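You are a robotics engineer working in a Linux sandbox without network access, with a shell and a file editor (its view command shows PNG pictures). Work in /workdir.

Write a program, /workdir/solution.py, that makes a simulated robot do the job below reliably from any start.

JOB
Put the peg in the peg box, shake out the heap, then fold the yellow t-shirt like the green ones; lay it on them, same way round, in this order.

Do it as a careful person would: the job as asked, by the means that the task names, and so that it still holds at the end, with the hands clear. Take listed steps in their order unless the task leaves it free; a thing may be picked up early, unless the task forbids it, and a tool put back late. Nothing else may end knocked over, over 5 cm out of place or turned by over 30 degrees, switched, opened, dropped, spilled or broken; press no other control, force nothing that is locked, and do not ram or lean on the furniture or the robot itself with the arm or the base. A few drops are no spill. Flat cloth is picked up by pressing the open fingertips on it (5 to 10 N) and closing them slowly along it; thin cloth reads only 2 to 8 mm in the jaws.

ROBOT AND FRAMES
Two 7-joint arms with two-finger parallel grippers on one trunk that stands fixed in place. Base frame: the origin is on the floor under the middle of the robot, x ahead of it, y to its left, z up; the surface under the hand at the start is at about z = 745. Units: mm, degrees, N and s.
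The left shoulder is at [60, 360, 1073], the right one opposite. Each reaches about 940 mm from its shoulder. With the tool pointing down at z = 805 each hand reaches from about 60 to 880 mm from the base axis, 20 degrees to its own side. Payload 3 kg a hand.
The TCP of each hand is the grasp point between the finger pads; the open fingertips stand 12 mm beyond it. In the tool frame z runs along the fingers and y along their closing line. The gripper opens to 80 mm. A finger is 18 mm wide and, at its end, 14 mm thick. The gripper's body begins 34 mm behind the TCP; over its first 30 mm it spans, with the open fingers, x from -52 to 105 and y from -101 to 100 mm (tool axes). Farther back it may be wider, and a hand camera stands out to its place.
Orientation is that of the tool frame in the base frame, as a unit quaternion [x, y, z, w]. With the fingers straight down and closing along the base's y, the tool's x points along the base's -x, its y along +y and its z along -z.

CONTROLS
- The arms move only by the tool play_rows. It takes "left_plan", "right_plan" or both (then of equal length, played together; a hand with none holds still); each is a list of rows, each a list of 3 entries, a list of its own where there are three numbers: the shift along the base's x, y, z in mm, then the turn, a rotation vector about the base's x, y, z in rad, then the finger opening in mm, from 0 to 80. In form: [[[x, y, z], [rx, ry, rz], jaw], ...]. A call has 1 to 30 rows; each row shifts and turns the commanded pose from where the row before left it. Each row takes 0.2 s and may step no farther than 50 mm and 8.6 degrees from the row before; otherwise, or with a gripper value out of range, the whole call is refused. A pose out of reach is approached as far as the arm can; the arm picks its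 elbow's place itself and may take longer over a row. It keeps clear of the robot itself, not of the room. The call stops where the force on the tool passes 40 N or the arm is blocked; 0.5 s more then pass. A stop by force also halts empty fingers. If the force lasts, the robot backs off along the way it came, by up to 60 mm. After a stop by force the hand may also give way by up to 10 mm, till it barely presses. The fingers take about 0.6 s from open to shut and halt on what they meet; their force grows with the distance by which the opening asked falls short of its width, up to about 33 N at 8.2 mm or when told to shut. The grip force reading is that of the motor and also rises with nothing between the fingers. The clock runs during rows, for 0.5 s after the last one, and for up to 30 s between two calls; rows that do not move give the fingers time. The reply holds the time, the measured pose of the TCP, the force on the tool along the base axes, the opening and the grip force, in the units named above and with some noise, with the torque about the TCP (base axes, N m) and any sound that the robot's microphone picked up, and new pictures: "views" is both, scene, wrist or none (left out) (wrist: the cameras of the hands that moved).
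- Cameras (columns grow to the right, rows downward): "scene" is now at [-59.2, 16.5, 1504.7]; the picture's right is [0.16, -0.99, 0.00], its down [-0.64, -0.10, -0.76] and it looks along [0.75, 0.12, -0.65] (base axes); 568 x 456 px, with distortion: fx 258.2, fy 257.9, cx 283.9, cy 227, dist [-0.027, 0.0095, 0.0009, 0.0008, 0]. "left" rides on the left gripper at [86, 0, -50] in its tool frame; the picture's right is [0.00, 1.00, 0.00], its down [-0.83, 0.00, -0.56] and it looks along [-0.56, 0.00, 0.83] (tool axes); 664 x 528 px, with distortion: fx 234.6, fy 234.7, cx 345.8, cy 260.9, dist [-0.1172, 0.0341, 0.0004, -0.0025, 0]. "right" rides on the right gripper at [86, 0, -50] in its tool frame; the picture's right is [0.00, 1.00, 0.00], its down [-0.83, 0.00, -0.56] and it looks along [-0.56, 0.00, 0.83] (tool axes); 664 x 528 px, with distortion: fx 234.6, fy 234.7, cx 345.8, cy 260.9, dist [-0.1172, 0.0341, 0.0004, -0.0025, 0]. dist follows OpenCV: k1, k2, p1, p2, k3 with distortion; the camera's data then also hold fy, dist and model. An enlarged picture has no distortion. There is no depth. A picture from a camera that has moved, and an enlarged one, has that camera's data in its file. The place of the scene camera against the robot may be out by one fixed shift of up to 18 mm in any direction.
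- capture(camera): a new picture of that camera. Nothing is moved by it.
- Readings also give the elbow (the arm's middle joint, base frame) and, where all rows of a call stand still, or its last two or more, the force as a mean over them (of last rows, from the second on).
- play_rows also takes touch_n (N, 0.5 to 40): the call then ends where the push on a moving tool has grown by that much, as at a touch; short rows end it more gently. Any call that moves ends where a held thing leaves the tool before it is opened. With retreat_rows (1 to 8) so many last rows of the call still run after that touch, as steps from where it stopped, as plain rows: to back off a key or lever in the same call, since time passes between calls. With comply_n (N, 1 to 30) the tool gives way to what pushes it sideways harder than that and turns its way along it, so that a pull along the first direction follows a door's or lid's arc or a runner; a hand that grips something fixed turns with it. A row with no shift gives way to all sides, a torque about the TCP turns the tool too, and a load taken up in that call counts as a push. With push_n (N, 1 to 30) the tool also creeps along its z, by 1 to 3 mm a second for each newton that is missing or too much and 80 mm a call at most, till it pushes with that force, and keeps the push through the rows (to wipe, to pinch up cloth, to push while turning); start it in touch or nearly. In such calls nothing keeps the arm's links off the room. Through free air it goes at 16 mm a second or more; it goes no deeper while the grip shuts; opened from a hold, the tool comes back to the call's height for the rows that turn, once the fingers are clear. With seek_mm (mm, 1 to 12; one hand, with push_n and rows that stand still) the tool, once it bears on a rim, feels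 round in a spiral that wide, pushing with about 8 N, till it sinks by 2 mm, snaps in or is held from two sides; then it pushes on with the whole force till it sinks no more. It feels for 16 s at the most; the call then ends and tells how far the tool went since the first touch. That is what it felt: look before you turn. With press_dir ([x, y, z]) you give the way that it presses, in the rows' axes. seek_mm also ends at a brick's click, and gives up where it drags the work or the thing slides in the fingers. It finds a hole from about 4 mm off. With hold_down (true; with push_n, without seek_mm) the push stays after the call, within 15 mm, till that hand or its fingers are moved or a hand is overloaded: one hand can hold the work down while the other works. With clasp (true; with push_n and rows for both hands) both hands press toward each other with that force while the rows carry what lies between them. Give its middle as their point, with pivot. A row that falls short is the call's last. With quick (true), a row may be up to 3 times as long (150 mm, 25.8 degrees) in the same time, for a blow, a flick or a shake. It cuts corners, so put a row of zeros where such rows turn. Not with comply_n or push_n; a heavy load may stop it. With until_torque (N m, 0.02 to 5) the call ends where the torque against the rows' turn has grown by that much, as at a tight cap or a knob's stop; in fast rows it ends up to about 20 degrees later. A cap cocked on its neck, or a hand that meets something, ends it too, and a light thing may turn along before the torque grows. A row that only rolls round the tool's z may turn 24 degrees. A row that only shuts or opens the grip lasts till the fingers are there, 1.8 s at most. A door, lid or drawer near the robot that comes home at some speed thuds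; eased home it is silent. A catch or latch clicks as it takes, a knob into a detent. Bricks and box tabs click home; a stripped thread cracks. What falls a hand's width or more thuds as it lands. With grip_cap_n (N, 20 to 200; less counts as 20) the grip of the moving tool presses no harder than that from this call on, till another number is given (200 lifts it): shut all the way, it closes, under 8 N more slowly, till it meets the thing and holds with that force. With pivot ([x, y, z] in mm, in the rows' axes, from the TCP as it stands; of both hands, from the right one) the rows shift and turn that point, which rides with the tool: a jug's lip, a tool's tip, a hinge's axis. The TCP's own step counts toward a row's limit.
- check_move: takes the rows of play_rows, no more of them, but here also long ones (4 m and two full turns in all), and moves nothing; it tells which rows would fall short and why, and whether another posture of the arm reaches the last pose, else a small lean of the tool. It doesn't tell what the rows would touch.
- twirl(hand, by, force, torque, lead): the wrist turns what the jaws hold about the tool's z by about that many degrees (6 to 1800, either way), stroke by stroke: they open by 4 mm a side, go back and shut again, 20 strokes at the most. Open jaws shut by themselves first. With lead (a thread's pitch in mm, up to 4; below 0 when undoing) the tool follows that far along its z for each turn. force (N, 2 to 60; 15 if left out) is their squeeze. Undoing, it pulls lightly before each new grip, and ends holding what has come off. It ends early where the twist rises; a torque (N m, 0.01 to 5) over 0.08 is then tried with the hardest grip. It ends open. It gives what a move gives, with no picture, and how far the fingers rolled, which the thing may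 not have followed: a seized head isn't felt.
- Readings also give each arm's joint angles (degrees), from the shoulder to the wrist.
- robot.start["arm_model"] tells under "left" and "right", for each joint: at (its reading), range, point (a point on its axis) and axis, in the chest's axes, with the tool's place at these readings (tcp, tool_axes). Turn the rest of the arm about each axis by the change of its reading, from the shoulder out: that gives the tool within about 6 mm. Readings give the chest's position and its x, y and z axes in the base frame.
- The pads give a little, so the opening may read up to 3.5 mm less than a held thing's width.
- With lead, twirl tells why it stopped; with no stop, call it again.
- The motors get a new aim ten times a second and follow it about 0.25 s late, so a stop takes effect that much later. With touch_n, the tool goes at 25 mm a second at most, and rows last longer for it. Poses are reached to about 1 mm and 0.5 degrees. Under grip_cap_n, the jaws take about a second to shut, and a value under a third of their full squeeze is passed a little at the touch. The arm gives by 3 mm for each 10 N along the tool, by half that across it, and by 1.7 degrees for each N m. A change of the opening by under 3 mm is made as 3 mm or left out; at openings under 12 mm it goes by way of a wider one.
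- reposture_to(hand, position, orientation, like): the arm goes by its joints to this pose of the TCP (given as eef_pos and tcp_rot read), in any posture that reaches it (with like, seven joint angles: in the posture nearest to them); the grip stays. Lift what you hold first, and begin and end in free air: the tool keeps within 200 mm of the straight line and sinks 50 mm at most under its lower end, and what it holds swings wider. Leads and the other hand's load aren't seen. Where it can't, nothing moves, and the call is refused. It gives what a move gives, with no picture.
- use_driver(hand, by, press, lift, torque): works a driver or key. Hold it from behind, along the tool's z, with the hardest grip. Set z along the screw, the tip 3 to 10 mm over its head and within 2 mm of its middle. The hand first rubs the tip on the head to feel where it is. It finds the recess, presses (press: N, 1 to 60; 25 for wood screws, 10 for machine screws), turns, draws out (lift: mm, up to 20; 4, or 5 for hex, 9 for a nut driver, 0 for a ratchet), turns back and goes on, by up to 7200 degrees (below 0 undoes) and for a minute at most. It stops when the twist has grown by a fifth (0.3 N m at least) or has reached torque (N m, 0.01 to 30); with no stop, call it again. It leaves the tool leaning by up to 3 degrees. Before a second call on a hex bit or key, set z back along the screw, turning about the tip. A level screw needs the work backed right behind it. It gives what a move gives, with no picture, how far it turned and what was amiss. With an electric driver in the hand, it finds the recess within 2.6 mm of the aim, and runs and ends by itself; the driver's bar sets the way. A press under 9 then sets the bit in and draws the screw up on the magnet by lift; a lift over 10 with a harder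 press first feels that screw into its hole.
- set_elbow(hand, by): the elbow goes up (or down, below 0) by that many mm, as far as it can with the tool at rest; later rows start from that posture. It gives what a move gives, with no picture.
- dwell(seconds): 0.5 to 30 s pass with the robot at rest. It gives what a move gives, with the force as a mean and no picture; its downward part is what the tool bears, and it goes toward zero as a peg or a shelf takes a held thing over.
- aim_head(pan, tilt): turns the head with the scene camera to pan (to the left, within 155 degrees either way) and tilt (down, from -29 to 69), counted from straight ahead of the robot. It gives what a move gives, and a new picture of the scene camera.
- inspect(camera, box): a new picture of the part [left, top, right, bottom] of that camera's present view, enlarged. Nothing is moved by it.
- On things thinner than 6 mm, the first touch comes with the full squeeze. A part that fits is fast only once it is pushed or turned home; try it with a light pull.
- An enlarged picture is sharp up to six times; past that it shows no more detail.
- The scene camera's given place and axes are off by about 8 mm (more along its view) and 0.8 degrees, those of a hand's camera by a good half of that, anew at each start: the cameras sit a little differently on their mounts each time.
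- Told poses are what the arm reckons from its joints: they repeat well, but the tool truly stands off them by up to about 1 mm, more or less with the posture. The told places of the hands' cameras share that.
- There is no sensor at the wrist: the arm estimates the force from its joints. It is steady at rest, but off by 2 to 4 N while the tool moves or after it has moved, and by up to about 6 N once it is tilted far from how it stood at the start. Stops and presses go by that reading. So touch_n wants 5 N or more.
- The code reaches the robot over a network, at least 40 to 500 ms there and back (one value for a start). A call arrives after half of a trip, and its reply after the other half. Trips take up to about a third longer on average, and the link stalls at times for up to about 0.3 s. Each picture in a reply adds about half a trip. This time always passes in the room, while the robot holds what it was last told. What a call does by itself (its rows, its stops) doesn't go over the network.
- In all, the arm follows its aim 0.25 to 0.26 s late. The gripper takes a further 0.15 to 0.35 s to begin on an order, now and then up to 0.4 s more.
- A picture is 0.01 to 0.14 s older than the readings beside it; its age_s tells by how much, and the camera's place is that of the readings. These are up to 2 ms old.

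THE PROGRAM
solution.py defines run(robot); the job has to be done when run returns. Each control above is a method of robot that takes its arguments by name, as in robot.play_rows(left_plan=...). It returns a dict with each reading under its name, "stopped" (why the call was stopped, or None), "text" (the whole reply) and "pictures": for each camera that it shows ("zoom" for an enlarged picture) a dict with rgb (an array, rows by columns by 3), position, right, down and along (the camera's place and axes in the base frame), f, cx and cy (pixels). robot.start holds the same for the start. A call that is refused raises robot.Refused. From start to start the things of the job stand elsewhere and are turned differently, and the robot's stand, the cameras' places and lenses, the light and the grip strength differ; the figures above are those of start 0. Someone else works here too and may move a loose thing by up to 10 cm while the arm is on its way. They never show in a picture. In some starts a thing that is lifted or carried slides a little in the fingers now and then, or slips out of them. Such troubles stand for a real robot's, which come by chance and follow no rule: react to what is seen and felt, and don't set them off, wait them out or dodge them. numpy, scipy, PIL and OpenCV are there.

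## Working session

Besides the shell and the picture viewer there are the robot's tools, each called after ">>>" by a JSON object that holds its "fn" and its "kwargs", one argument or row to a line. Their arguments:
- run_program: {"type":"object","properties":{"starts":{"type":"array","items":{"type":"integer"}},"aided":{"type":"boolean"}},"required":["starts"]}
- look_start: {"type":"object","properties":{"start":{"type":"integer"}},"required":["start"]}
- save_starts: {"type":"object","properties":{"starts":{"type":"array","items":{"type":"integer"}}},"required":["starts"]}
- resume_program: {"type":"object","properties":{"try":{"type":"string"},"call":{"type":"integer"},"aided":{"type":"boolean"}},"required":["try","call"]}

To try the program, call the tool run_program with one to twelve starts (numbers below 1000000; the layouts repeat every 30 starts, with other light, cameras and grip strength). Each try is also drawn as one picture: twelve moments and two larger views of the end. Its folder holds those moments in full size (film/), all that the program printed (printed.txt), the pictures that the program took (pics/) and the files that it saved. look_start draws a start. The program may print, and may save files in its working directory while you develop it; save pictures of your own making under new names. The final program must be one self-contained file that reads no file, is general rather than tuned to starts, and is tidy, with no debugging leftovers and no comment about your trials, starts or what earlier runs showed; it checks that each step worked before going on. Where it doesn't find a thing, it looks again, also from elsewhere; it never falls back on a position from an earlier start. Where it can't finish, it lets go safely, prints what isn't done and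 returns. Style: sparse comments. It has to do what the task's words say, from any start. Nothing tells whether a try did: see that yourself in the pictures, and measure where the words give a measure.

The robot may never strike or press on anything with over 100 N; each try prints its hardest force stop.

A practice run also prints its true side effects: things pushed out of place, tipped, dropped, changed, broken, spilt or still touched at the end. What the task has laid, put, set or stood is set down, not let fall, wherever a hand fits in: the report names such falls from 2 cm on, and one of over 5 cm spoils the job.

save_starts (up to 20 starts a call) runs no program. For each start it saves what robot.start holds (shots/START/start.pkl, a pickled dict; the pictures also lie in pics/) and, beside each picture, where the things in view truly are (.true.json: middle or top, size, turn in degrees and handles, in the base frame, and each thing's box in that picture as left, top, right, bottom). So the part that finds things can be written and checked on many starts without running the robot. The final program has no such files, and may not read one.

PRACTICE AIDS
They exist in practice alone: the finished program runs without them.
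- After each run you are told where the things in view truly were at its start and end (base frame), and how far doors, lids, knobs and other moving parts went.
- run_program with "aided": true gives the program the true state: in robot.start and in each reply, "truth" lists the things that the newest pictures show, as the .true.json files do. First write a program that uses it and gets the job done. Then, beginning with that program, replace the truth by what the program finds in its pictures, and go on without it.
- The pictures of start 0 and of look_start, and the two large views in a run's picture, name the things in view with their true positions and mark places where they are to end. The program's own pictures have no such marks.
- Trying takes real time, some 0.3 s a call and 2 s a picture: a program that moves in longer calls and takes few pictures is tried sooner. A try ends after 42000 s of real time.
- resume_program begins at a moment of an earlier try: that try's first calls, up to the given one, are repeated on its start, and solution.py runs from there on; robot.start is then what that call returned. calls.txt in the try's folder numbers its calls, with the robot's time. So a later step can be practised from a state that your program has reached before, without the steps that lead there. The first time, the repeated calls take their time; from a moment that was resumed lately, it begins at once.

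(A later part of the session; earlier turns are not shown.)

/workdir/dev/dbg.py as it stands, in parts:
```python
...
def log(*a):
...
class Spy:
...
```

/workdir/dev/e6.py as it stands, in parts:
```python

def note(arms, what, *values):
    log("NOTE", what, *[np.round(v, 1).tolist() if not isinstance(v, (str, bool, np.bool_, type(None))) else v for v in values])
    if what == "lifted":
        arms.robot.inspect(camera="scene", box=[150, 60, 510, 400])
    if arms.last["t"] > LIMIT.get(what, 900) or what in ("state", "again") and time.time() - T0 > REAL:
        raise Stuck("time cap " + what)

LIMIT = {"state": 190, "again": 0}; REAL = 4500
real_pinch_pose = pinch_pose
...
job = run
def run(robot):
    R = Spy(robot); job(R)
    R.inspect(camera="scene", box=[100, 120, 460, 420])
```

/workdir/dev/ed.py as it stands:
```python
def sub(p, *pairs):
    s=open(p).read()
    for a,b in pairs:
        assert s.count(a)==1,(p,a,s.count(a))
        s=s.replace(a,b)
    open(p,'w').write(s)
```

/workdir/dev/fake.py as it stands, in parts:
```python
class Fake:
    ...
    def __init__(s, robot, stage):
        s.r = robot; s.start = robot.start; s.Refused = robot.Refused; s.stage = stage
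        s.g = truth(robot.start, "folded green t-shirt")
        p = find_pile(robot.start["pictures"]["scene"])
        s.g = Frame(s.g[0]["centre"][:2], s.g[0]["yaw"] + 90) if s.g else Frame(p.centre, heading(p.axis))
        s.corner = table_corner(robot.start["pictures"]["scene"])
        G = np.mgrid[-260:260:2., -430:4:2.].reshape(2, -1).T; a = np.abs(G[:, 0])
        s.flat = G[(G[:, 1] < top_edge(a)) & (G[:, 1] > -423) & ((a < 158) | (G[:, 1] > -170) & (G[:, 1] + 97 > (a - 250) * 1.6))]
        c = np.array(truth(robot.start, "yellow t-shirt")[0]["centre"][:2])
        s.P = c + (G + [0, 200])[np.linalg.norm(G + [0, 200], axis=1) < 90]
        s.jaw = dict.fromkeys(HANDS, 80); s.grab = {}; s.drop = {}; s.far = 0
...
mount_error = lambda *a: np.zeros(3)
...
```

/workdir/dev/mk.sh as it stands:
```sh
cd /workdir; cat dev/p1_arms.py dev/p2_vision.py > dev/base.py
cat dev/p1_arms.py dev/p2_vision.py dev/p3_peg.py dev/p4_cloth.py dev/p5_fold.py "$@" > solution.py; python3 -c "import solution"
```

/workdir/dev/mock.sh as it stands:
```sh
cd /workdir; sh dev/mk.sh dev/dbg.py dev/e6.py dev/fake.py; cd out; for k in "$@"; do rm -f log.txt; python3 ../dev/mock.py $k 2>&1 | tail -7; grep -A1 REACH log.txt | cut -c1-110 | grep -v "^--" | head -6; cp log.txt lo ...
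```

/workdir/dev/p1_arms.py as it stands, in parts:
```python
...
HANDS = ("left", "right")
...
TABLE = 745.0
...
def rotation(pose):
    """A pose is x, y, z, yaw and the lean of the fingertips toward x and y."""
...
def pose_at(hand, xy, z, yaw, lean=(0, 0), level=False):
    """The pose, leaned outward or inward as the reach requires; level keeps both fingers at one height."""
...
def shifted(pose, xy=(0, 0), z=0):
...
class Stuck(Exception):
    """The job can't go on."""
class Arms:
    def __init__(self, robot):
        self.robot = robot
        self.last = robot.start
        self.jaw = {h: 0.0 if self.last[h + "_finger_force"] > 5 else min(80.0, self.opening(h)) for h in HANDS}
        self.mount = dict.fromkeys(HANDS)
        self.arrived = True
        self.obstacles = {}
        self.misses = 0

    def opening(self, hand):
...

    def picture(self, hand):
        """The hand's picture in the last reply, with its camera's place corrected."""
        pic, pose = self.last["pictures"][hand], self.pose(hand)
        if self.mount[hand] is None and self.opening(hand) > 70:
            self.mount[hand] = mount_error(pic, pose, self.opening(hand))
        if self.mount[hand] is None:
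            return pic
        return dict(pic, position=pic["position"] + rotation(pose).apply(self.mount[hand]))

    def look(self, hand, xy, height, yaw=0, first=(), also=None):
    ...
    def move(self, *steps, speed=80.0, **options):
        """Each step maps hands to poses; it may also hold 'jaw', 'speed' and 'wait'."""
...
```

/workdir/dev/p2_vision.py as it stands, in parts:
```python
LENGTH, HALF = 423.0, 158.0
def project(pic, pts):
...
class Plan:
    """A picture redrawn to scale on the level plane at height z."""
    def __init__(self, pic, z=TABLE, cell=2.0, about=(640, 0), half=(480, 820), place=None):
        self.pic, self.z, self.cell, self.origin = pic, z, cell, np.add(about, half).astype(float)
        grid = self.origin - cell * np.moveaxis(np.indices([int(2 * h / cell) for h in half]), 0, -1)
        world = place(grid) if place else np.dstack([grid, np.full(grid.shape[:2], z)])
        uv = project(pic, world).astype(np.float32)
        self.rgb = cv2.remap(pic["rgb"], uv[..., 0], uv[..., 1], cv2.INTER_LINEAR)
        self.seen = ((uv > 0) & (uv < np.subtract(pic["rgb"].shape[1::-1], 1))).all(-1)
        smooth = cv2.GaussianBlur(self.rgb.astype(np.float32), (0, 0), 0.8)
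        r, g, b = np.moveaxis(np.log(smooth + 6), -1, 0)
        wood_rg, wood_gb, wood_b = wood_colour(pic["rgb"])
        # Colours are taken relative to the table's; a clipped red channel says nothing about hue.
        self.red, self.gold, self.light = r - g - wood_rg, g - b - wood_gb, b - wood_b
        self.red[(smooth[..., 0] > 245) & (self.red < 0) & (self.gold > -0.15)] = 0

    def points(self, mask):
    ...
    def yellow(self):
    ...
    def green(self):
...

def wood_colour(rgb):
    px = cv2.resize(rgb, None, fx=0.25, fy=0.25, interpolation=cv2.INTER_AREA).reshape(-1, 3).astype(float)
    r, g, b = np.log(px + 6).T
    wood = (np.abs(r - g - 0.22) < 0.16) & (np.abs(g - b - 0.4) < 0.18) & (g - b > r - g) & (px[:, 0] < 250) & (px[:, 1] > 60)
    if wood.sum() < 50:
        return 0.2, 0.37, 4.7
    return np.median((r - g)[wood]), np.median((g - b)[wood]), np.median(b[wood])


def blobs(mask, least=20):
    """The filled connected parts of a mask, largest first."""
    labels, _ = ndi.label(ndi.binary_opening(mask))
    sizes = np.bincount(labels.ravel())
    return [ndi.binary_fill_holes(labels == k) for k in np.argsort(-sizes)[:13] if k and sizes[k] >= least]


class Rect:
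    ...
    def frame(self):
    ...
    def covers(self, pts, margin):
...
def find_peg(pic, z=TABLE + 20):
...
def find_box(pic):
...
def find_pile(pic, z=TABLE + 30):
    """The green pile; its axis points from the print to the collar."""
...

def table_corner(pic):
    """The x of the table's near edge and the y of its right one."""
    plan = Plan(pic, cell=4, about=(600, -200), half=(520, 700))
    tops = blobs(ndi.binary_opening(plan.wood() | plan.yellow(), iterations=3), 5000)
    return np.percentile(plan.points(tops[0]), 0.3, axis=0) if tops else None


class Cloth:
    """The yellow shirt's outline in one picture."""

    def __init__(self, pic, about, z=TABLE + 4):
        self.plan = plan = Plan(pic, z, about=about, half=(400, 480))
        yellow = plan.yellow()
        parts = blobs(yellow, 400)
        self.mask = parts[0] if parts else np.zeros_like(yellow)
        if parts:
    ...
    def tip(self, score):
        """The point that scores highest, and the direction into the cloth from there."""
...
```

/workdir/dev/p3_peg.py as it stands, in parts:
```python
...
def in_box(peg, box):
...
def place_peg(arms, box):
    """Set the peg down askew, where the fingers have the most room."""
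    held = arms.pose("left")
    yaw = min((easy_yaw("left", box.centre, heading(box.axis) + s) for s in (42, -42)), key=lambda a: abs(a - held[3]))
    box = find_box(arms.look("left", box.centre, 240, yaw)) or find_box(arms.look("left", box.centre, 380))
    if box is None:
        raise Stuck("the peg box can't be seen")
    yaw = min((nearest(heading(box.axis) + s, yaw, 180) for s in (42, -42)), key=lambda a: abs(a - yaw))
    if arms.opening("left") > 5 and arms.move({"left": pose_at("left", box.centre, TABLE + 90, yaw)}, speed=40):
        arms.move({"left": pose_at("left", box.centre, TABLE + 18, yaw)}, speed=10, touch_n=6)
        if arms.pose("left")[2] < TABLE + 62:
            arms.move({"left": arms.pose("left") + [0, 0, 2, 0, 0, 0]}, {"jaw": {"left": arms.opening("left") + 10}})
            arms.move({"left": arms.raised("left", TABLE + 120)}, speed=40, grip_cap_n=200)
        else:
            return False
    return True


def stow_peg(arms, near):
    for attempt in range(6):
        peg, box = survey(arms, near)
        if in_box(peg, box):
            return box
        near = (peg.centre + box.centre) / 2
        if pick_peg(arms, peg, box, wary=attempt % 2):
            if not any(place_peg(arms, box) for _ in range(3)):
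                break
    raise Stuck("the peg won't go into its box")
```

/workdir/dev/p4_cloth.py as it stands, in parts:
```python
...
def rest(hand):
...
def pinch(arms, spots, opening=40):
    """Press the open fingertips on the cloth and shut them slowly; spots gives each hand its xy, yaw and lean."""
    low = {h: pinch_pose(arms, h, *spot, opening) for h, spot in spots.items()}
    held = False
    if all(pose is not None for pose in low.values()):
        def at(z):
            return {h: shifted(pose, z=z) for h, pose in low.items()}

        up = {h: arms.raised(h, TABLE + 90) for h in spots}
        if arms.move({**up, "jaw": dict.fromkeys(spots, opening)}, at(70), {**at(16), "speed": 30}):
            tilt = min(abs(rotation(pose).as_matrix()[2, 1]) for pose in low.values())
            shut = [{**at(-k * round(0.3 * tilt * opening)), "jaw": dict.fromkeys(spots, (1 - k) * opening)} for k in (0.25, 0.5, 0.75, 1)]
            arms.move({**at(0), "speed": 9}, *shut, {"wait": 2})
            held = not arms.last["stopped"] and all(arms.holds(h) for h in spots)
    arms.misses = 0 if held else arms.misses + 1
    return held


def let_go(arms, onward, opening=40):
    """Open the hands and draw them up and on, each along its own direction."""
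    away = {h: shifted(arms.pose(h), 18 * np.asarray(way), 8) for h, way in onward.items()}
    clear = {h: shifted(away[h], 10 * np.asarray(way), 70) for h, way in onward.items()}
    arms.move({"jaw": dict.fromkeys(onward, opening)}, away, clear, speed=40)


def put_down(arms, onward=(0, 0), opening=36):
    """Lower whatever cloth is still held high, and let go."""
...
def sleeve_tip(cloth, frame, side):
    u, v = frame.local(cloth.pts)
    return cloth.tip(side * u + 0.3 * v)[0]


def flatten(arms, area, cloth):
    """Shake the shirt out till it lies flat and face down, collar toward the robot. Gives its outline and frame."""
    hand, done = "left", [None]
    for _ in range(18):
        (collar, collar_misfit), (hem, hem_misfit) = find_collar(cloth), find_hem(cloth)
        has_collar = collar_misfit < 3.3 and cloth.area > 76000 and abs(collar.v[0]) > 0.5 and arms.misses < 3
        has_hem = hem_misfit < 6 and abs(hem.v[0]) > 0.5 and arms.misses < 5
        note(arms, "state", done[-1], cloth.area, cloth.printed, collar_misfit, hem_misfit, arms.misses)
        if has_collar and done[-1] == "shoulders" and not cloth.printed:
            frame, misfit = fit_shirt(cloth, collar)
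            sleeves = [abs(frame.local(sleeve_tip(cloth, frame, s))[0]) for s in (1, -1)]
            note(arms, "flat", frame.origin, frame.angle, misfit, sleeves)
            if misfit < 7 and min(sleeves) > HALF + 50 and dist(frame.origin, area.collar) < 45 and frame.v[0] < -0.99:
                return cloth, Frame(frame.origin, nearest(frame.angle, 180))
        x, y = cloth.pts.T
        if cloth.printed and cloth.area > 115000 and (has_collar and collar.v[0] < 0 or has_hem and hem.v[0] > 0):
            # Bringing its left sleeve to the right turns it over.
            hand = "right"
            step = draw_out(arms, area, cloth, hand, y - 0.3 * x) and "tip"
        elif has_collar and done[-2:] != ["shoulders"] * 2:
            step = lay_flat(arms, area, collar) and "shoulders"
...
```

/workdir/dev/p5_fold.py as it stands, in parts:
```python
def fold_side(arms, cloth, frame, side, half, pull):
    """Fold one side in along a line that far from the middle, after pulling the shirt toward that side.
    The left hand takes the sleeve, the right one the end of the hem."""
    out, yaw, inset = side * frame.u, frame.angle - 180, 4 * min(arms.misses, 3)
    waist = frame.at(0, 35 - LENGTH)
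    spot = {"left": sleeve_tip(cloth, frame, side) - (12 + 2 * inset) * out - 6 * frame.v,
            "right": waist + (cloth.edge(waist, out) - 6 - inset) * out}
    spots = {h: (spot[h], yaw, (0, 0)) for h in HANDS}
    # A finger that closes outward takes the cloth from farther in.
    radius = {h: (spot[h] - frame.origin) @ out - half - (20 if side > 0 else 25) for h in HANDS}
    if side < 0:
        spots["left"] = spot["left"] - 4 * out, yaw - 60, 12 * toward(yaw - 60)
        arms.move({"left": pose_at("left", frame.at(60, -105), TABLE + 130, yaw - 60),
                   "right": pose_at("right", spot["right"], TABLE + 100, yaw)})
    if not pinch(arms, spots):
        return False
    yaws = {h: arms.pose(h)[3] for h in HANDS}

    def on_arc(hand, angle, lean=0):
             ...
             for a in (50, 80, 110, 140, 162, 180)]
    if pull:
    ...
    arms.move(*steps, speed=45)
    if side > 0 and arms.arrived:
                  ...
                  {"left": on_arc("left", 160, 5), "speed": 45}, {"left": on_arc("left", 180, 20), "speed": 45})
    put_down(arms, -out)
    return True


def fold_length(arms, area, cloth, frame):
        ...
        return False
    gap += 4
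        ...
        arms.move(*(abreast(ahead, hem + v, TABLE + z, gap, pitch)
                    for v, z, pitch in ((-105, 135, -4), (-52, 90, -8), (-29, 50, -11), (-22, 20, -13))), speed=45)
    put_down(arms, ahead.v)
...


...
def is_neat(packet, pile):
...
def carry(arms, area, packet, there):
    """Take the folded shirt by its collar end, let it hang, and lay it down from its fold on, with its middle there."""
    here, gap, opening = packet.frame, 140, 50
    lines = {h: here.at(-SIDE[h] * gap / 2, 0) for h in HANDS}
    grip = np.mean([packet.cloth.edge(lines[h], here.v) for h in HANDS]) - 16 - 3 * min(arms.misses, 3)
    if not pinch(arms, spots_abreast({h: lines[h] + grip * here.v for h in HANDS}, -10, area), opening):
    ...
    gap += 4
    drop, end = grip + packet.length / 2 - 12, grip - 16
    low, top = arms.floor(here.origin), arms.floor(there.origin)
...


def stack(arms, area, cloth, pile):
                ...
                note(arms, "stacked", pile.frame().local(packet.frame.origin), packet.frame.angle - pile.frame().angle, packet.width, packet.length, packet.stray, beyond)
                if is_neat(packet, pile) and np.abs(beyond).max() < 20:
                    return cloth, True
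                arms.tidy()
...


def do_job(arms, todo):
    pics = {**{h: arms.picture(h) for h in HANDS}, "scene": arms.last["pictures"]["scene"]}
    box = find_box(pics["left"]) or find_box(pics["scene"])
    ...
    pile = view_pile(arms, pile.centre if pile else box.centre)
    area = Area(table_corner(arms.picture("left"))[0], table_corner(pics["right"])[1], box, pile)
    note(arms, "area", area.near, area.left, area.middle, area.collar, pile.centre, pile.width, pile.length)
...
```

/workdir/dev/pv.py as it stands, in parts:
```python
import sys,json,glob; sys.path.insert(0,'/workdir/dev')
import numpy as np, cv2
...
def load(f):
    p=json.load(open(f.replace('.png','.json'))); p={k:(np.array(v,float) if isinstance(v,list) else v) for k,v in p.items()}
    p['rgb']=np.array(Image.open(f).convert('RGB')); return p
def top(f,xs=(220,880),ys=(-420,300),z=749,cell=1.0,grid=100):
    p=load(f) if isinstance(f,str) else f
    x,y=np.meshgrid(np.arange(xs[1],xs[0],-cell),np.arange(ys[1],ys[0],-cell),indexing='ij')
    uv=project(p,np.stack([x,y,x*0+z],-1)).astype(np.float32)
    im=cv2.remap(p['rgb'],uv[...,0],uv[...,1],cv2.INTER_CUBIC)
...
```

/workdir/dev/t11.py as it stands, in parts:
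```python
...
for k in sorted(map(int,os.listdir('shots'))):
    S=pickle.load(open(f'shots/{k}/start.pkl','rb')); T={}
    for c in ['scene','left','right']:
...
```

View /workdir/out/a.png

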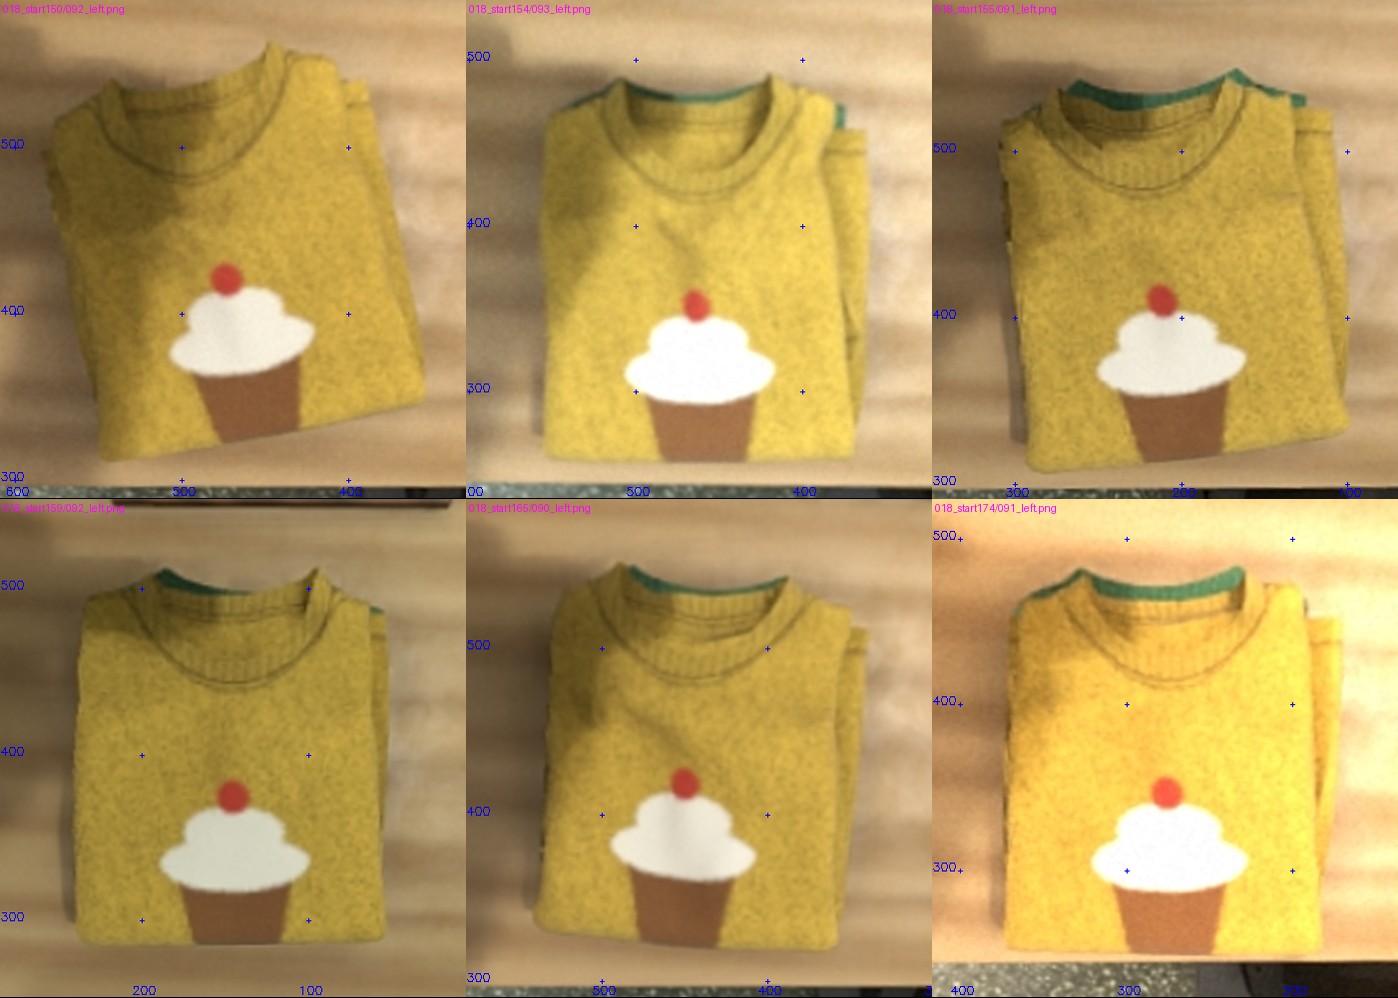

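View /workdir/runs/018_start159/film.png

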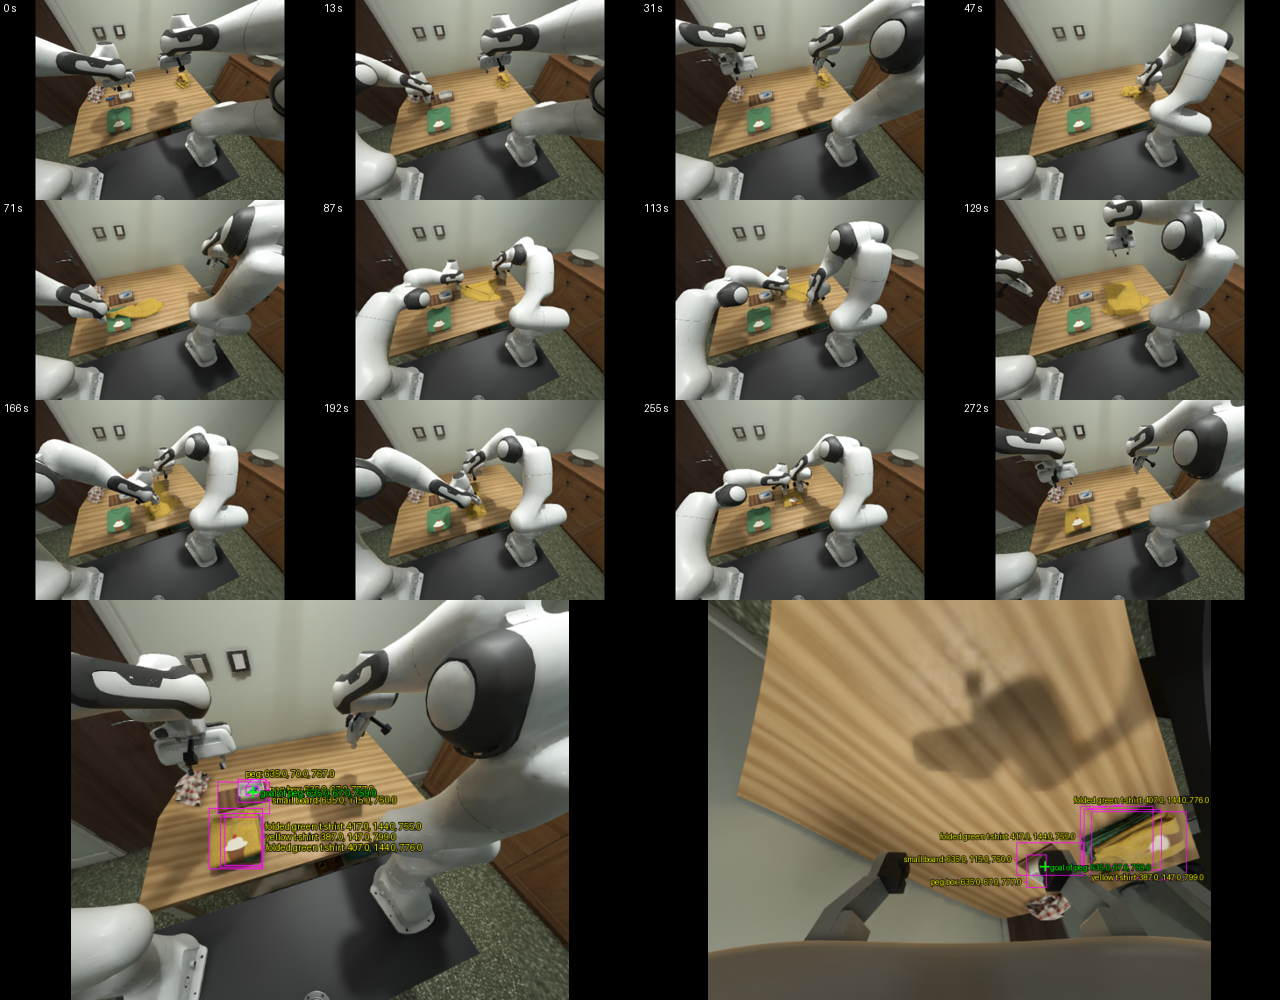

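```bash
cd /workdir && python3 - <<'E'
import sys; sys.path.insert(0,'dev')
from ed import sub
sub('dev/p1_arms.py',
 ('''        self.mount = dict.fromkeys(HANDS)
''','''        self.mount = dict.fromkeys(HANDS)
        self.tint = {camera: table_tint(pic) for camera, pic in self.last["pictures"].items()}
'''),
 ('''    def picture(self, hand):
        """The hand's picture in the last reply, with its camera's place corrected."""
        pic, pose = self.last["pictures"][hand], self.pose(hand)
        if self.mount[hand] is None and self.opening(hand) > 70:
            self.mount[hand] = mount_error(pic, pose, self.opening(hand))
        if self.mount[hand] is None:
            return pic
        return dict(pic, position=pic["position"] + rotation(pose).apply(self.mount[hand]))
''','''    def picture(self, camera):
        """A picture from the last reply; the place of a hand's camera is corrected."""
        pic = dict(self.last["pictures"][camera], tint=self.tint[camera])
        if camera in HANDS:
            if self.mount[camera] is None and self.opening(camera) > 70:
                self.mount[camera] = mount_error(pic, self.pose(camera), self.opening(camera))
            if self.mount[camera] is not None:
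                pic["position"] = pic["position"] + rotation(self.pose(camera)).apply(self.mount[camera])
        return pic
'''))
s=open('dev/p2_vision.py').read()
a=s.index('def wood_colour'); b=s.index('def blobs')
s=s[:a]+'''def table_tint(pic):
    """The table's log ratios of red to green and green to blue, as this camera shows them."""
    rgb = cv2.blur(pic["rgb"], (5, 5))
    u, v = project(pic, np.mgrid[360:940:12, -400:450:12, TABLE:TABLE + 1].reshape(3, -1).T).astype(int).T
    seen = (u >= 0) & (u < rgb.shape[1]) & (v >= 0) & (v < 0.8 * rgb.shape[0])
    r, g, b = np.log(rgb[v[seen], u[seen]] + 6.0).T
    return (np.median(r - g), np.median(g - b)) if seen.sum() > 300 else (0.2, 0.37)


def wood_colour(pic):
    px = cv2.resize(pic["rgb"], None, fx=0.25, fy=0.25, interpolation=cv2.INTER_AREA).reshape(-1, 3).astype(float)
    (r, g, b), (rg, gb) = np.log(px + 6).T, pic["tint"]
    wood = (np.abs(r - g - rg - 0.02) < 0.16) & (np.abs(g - b - gb - 0.03) < 0.18) & (g - b - gb > r - g - rg - 0.16)
    wood &= (px[:, 0] < 250) & (px[:, 1] > 60)
    if wood.sum() < 50:
        return rg, gb, np.median(b)
    return np.median((r - g)[wood]), np.median((g - b)[wood]), np.median(b[wood])


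'''+s[b:]
s=s.replace('wood_colour(pic["rgb"])','wood_colour(pic)')
a=s.index('def table_corner'); b=s.index('class Cloth')
s=s[:a]+'''def table_corner(*pics):
    """The x of the table's near edge and the y of its right one."""
    for pic in pics:
        plan = Plan(pic, cell=4, about=(600, -200), half=(520, 700))
        for top in blobs(ndi.binary_opening(plan.wood() | plan.yellow(), iterations=3), 5000)[:1]:
            return np.percentile(plan.points(top), 0.3, axis=0)
    raise Stuck("the table's edges can't be seen")


'''+s[b:]
open('dev/p2_vision.py','w').write(s)
sub('dev/pv.py',("p['rgb']=np.array(Image.open(f).convert('RGB')); return p",
"""p['rgb']=np.array(Image.open(f).convert('RGB'))
    import re; from base import table_tint
    f0=re.sub(r'/\\d+_(\\w+)\\.png$',r'/000_\\1.png',f)
    p['tint']=table_tint(p) if f0==f else load(f0)['tint'] if 'zoom' not in f else (.2,.37)
    return p"""))
sub('dev/p3_peg.py',
 (', speed=40, grip_cap_n=200)',', speed=40)'),
 ('''        if in_box(peg, box):
''','''        if in_box(peg, box):
            arms.move({"left": shifted(arms.pose("left"), z=10), "jaw": {"left": 80}}, grip_cap_n=200)
'''))
sub('dev/p4_cloth.py',
 ('for k in (0.25, 0.5, 0.75, 1)]','for k in TUNE["shut"]]'),
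 ('''    return cloth.tip(side * u + 0.3 * v)[0]''','''    return cloth.tip(side * u - 0.3 * np.abs(v + 90))[0]'''),
 ('min(sleeves) > HALF + 50','min(sleeves) > HALF + 12'),
 ('''        has_collar = collar_misfit < 3.3 and cloth.area > 76000 and abs(collar.v[0]) > 0.5 and arms.misses < 3
''','''        slack = 4.8 if cloth.area > 115000 else 3.3 if cloth.area > 76000 else 0
        has_collar = collar_misfit < slack and abs(collar.v[0]) > 0.5 and arms.misses < 3
'''),
 ('''def let_go(arms, onward, opening=40):
    """Open the hands and draw them up and on, each along its own direction."""
    away = {h: shifted(arms.pose(h), 18 * np.asarray(way), 8) for h, way in onward.items()}
''','''def let_go(arms, onward, opening=40, sweep=18, rise=8):
    """Open the hands and draw them up and on, each along its own direction."""
    away = {h: shifted(arms.pose(h), sweep * np.asarray(way), rise) for h, way in onward.items()}
'''))
sub('dev/p5_fold.py',
 ('''    radius = {h: (spot[h] - frame.origin) @ out - half - (20 if side > 0 else 25) for h in HANDS}
''','''    gathered = {"left": 20 if side > 0 else 37, "right": 19}
    radius = {h: (spot[h] - frame.origin) @ out - half - gathered[h] for h in HANDS}
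'''),
 ('''    put_down(arms, -out)
''','''    if TUNE["sweep"] and arms.arrived:
        let_go(arms, {h: -out for h in HANDS if arms.jaw[h] == 0}, 22, 48, 3)
    put_down(arms, -out)
'''),
 ('((-105, 135, -4), (-52, 90, -8), (-29, 50, -11), (-22, 20, -13))','((-110, 135, -4), (-58, 90, -8), (-35, 50, -11), (-28, 20, -13))'),
 ('packet.frame, 140, 50','packet.frame, 140, 58'),
 ('for h in HANDS]) - 16 - 3','for h in HANDS]) - 24 - 3'),
 ('grip + packet.length / 2 - 12, grip - 16','grip + packet.length / 2 - 16, grip - 9'),
 ('''                if is_neat(packet, pile) and np.abs(beyond).max() < 20:
''','''                bare = pile.covers(cloth.plan.points(ndi.binary_opening(cloth.plan.green())), 110).sum() * cloth.plan.cell ** 2
                note(arms, "bare", bare)
                if is_neat(packet, pile) and np.abs(beyond - 2).max() < 21 and bare < 7000:
'''),
 ('''    pics = {**{h: arms.picture(h) for h in HANDS}, "scene": arms.last["pictures"]["scene"]}''','''    pics = {camera: arms.picture(camera) for camera in (*HANDS, "scene")}'''),
 ('table_corner(arms.picture("left"))[0], table_corner(pics["right"])[1]','table_corner(arms.picture("left"), pics["scene"])[0], table_corner(pics["right"], pics["scene"])[1]'))
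sub('dev/e6.py',('    R = Spy(robot); job(R)\n','''    R = Spy(robot)
    k = int(robot.start["pictures"]["scene"]["rgb"].sum())
    TUNE.update(shut=(0.5, 1) if k % 3 else (0.25, 0.5, 0.75, 1), sweep=k // 3 % 2); log("NOTE tune", TUNE)
    job(R)
    A = ARMS[0]
    if "pile" in A.obstacles:
        c = A.obstacles["pile"][0].centre
        A.move({"left": rest("left") + [0, 200, 100, 0, 0, 0]})
        A.move({"right": pose_at("right", c + (0, -210), TABLE + 90, 90, (0, 15))}, views="wrist")
'''),('def note(arms, what, *values):\n','TUNE = {}; ARMS = []\ndef note(arms, what, *values):\n    ARMS[:] = [arms]\n'),('REAL = 4500','REAL = 5000'),('    A = ARMS[0]\n    if "pile" in A.obstacles:','    for A in ARMS:'))
sub('dev/fake.py',('p = find_pile(robot.start["pictures"]["scene"])','p = find_pile(dict(robot.start["pictures"]["scene"], tint=(.2, .37)))'),('table_corner(robot.start["pictures"]["scene"])','table_corner(dict(robot.start["pictures"]["scene"], tint=(.2, .37)))'))
E
sh dev/mock.sh 0 9; cat > /tmp/t.py <<'E'
import sys,glob,pickle; sys.path.insert(0,'/workdir/dev')
from pv import *; from base import *
for f in sorted(glob.glob('runs/018_start179/pics/*left.png')):
    p=load(f); b=find_box(p); g=find_peg(p); q=find_pile(p); print(f[-12:], b and b.centre.round(), g and g.centre.round(), q and q.centre.round(), np.round(wood_colour(p),2))
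for s in (150,154,155,159,165,174,170):
    F=[f for f in sorted(glob.glob(f'runs/018_start{s}/pics/*_left.png')) if abs(json.load(open(f.replace('.png','.json')))['position'][2]-1145)<10]
    pile=find_pile(load(F[0])); c=Cloth(load(F[-1]),pile.centre,797); print(s,pile.covers(c.plan.points(ndi.binary_opening(c.plan.green())), 110).sum()*4, end='; ')
print()
class R: pass
import collections; D=collections.defaultdict(list)
for d in sorted(glob.glob('shots/*')):
    R.start=pickle.load(open(d+'/start.pkl','rb')); A=Arms(R); P={c:A.picture(c) for c in ('left','right','scene')}
    b=find_box(P['left']) or find_box(P['scene']); q=find_pile(P['scene'])
    D[int(d[6:])%30].append((int(table_corner(P['right'],P['scene'])[1]), ''.join(k for k,v in zip('bpLR',(b,q,A.mount['left'],A.mount['right'])) if v is None)))
for k in sorted(D): print(k,' '.join(f'{a}{b}' for a,b in D[k]),end=' | ')
E
python3 /tmp/t.py
```

```text
END 0 131.8
   REACH right [542. 405. 826.] 712
#56 +5 t=124.2 [stack/carry/put_down/let_go]   rows=4 | l [531. 558.] 889.2 o=58.0 F=[0. 0. 0.] q=[4, 0, 0, 11
END 9 134.0
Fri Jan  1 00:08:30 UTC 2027
000_left.png [706. 319.] [605. 385.] [474. 307.] [-0.03  0.2   4.81]
001_left.png [716. 324.] [609. 386.] None [-0.03  0.18  4.89]
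002_left.png [712. 326.] [606. 387.] [468. 306.] [-0.03  0.19  4.96]
003_left.png [715. 322.] [609. 382.] None [-0.03  0.19  4.93]
005_left.png [716. 330.] [606. 390.] None [-0.03  0.18  4.84]
006_left.png None [605. 383.] [417. 301.] [-0.03  0.2   4.83]
150 0; 154 0; 155 32; 159 0; 165 0; 174 112; 170 332; 
0 -404 -408 -408 | 1 -456 -460 -456 | 2 -508 -508 -504 | 3 -564 -552 -556 | 4 -408 -408 -404 | 5 -656 -660 -659 | 6 -560 -560 -556 | 7 -512 -504 -512 | 8 -460 -456 -456 | 9 -708 -704 -708 | 10 -504 -508 -508 | 11 -512 -512 -508 | 12 -460 -456 -456 | 13 -508 -508 -512 | 14 -408 -408 -412 | 15 -456 -456 -460 | 16 -508 -508 -508 | 17 -508 -508 -508 | 18 -456 -456 -456 | 19 -508 -504 -508 | 20 -712 -704 -704 | 21 -516 -508 -508 | 22 -508 -504 -508 | 23 -560 -556 -556 | 24 -612 -608 -608 | 25 -656 -656 -660 | 26 -504 -512 -508 | 27 -608 -608 -604 | 28 -604 -608 -608 | 29 -556L -556 -560 | 
```

```bash
cd /workdir && sed -i 's/"jaw": {"left": 80}}, grip_cap_n=200)/"jaw": {"left": 80}}, grip_cap_n=200, views="wrist")/' dev/p3_peg.py && grep -n grip_cap dev/p3_peg.py && sh dev/mk.sh dev/dbg.py dev/e6.py && cat > dev/notes.sh <<'E'
for d in runs/$1_*; do echo "== $d"; grep -E "NOTE|TEXT" $d/log.txt | grep -vE "NOTE (area|grip|lifted|state None [0-9.]* False [0-9. ]* 0$)" | grep -v peg | sed 's/ rows=.*TEXT/ TEXT/; s/hand out of reach, approached as far as the arm can//; s/NOTE //; s/\.0\b//g; s/, / /g' | cut -c1-200; done
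E
```

```text
32:    arms.move({"left": grip}, {"wait": 1}, {"jaw": {"left": 0}}, grip_cap_n=20)
59:            arms.move({"left": shifted(arms.pose("left"), z=10), "jaw": {"left": 80}}, grip_cap_n=200, views="wrist")
```

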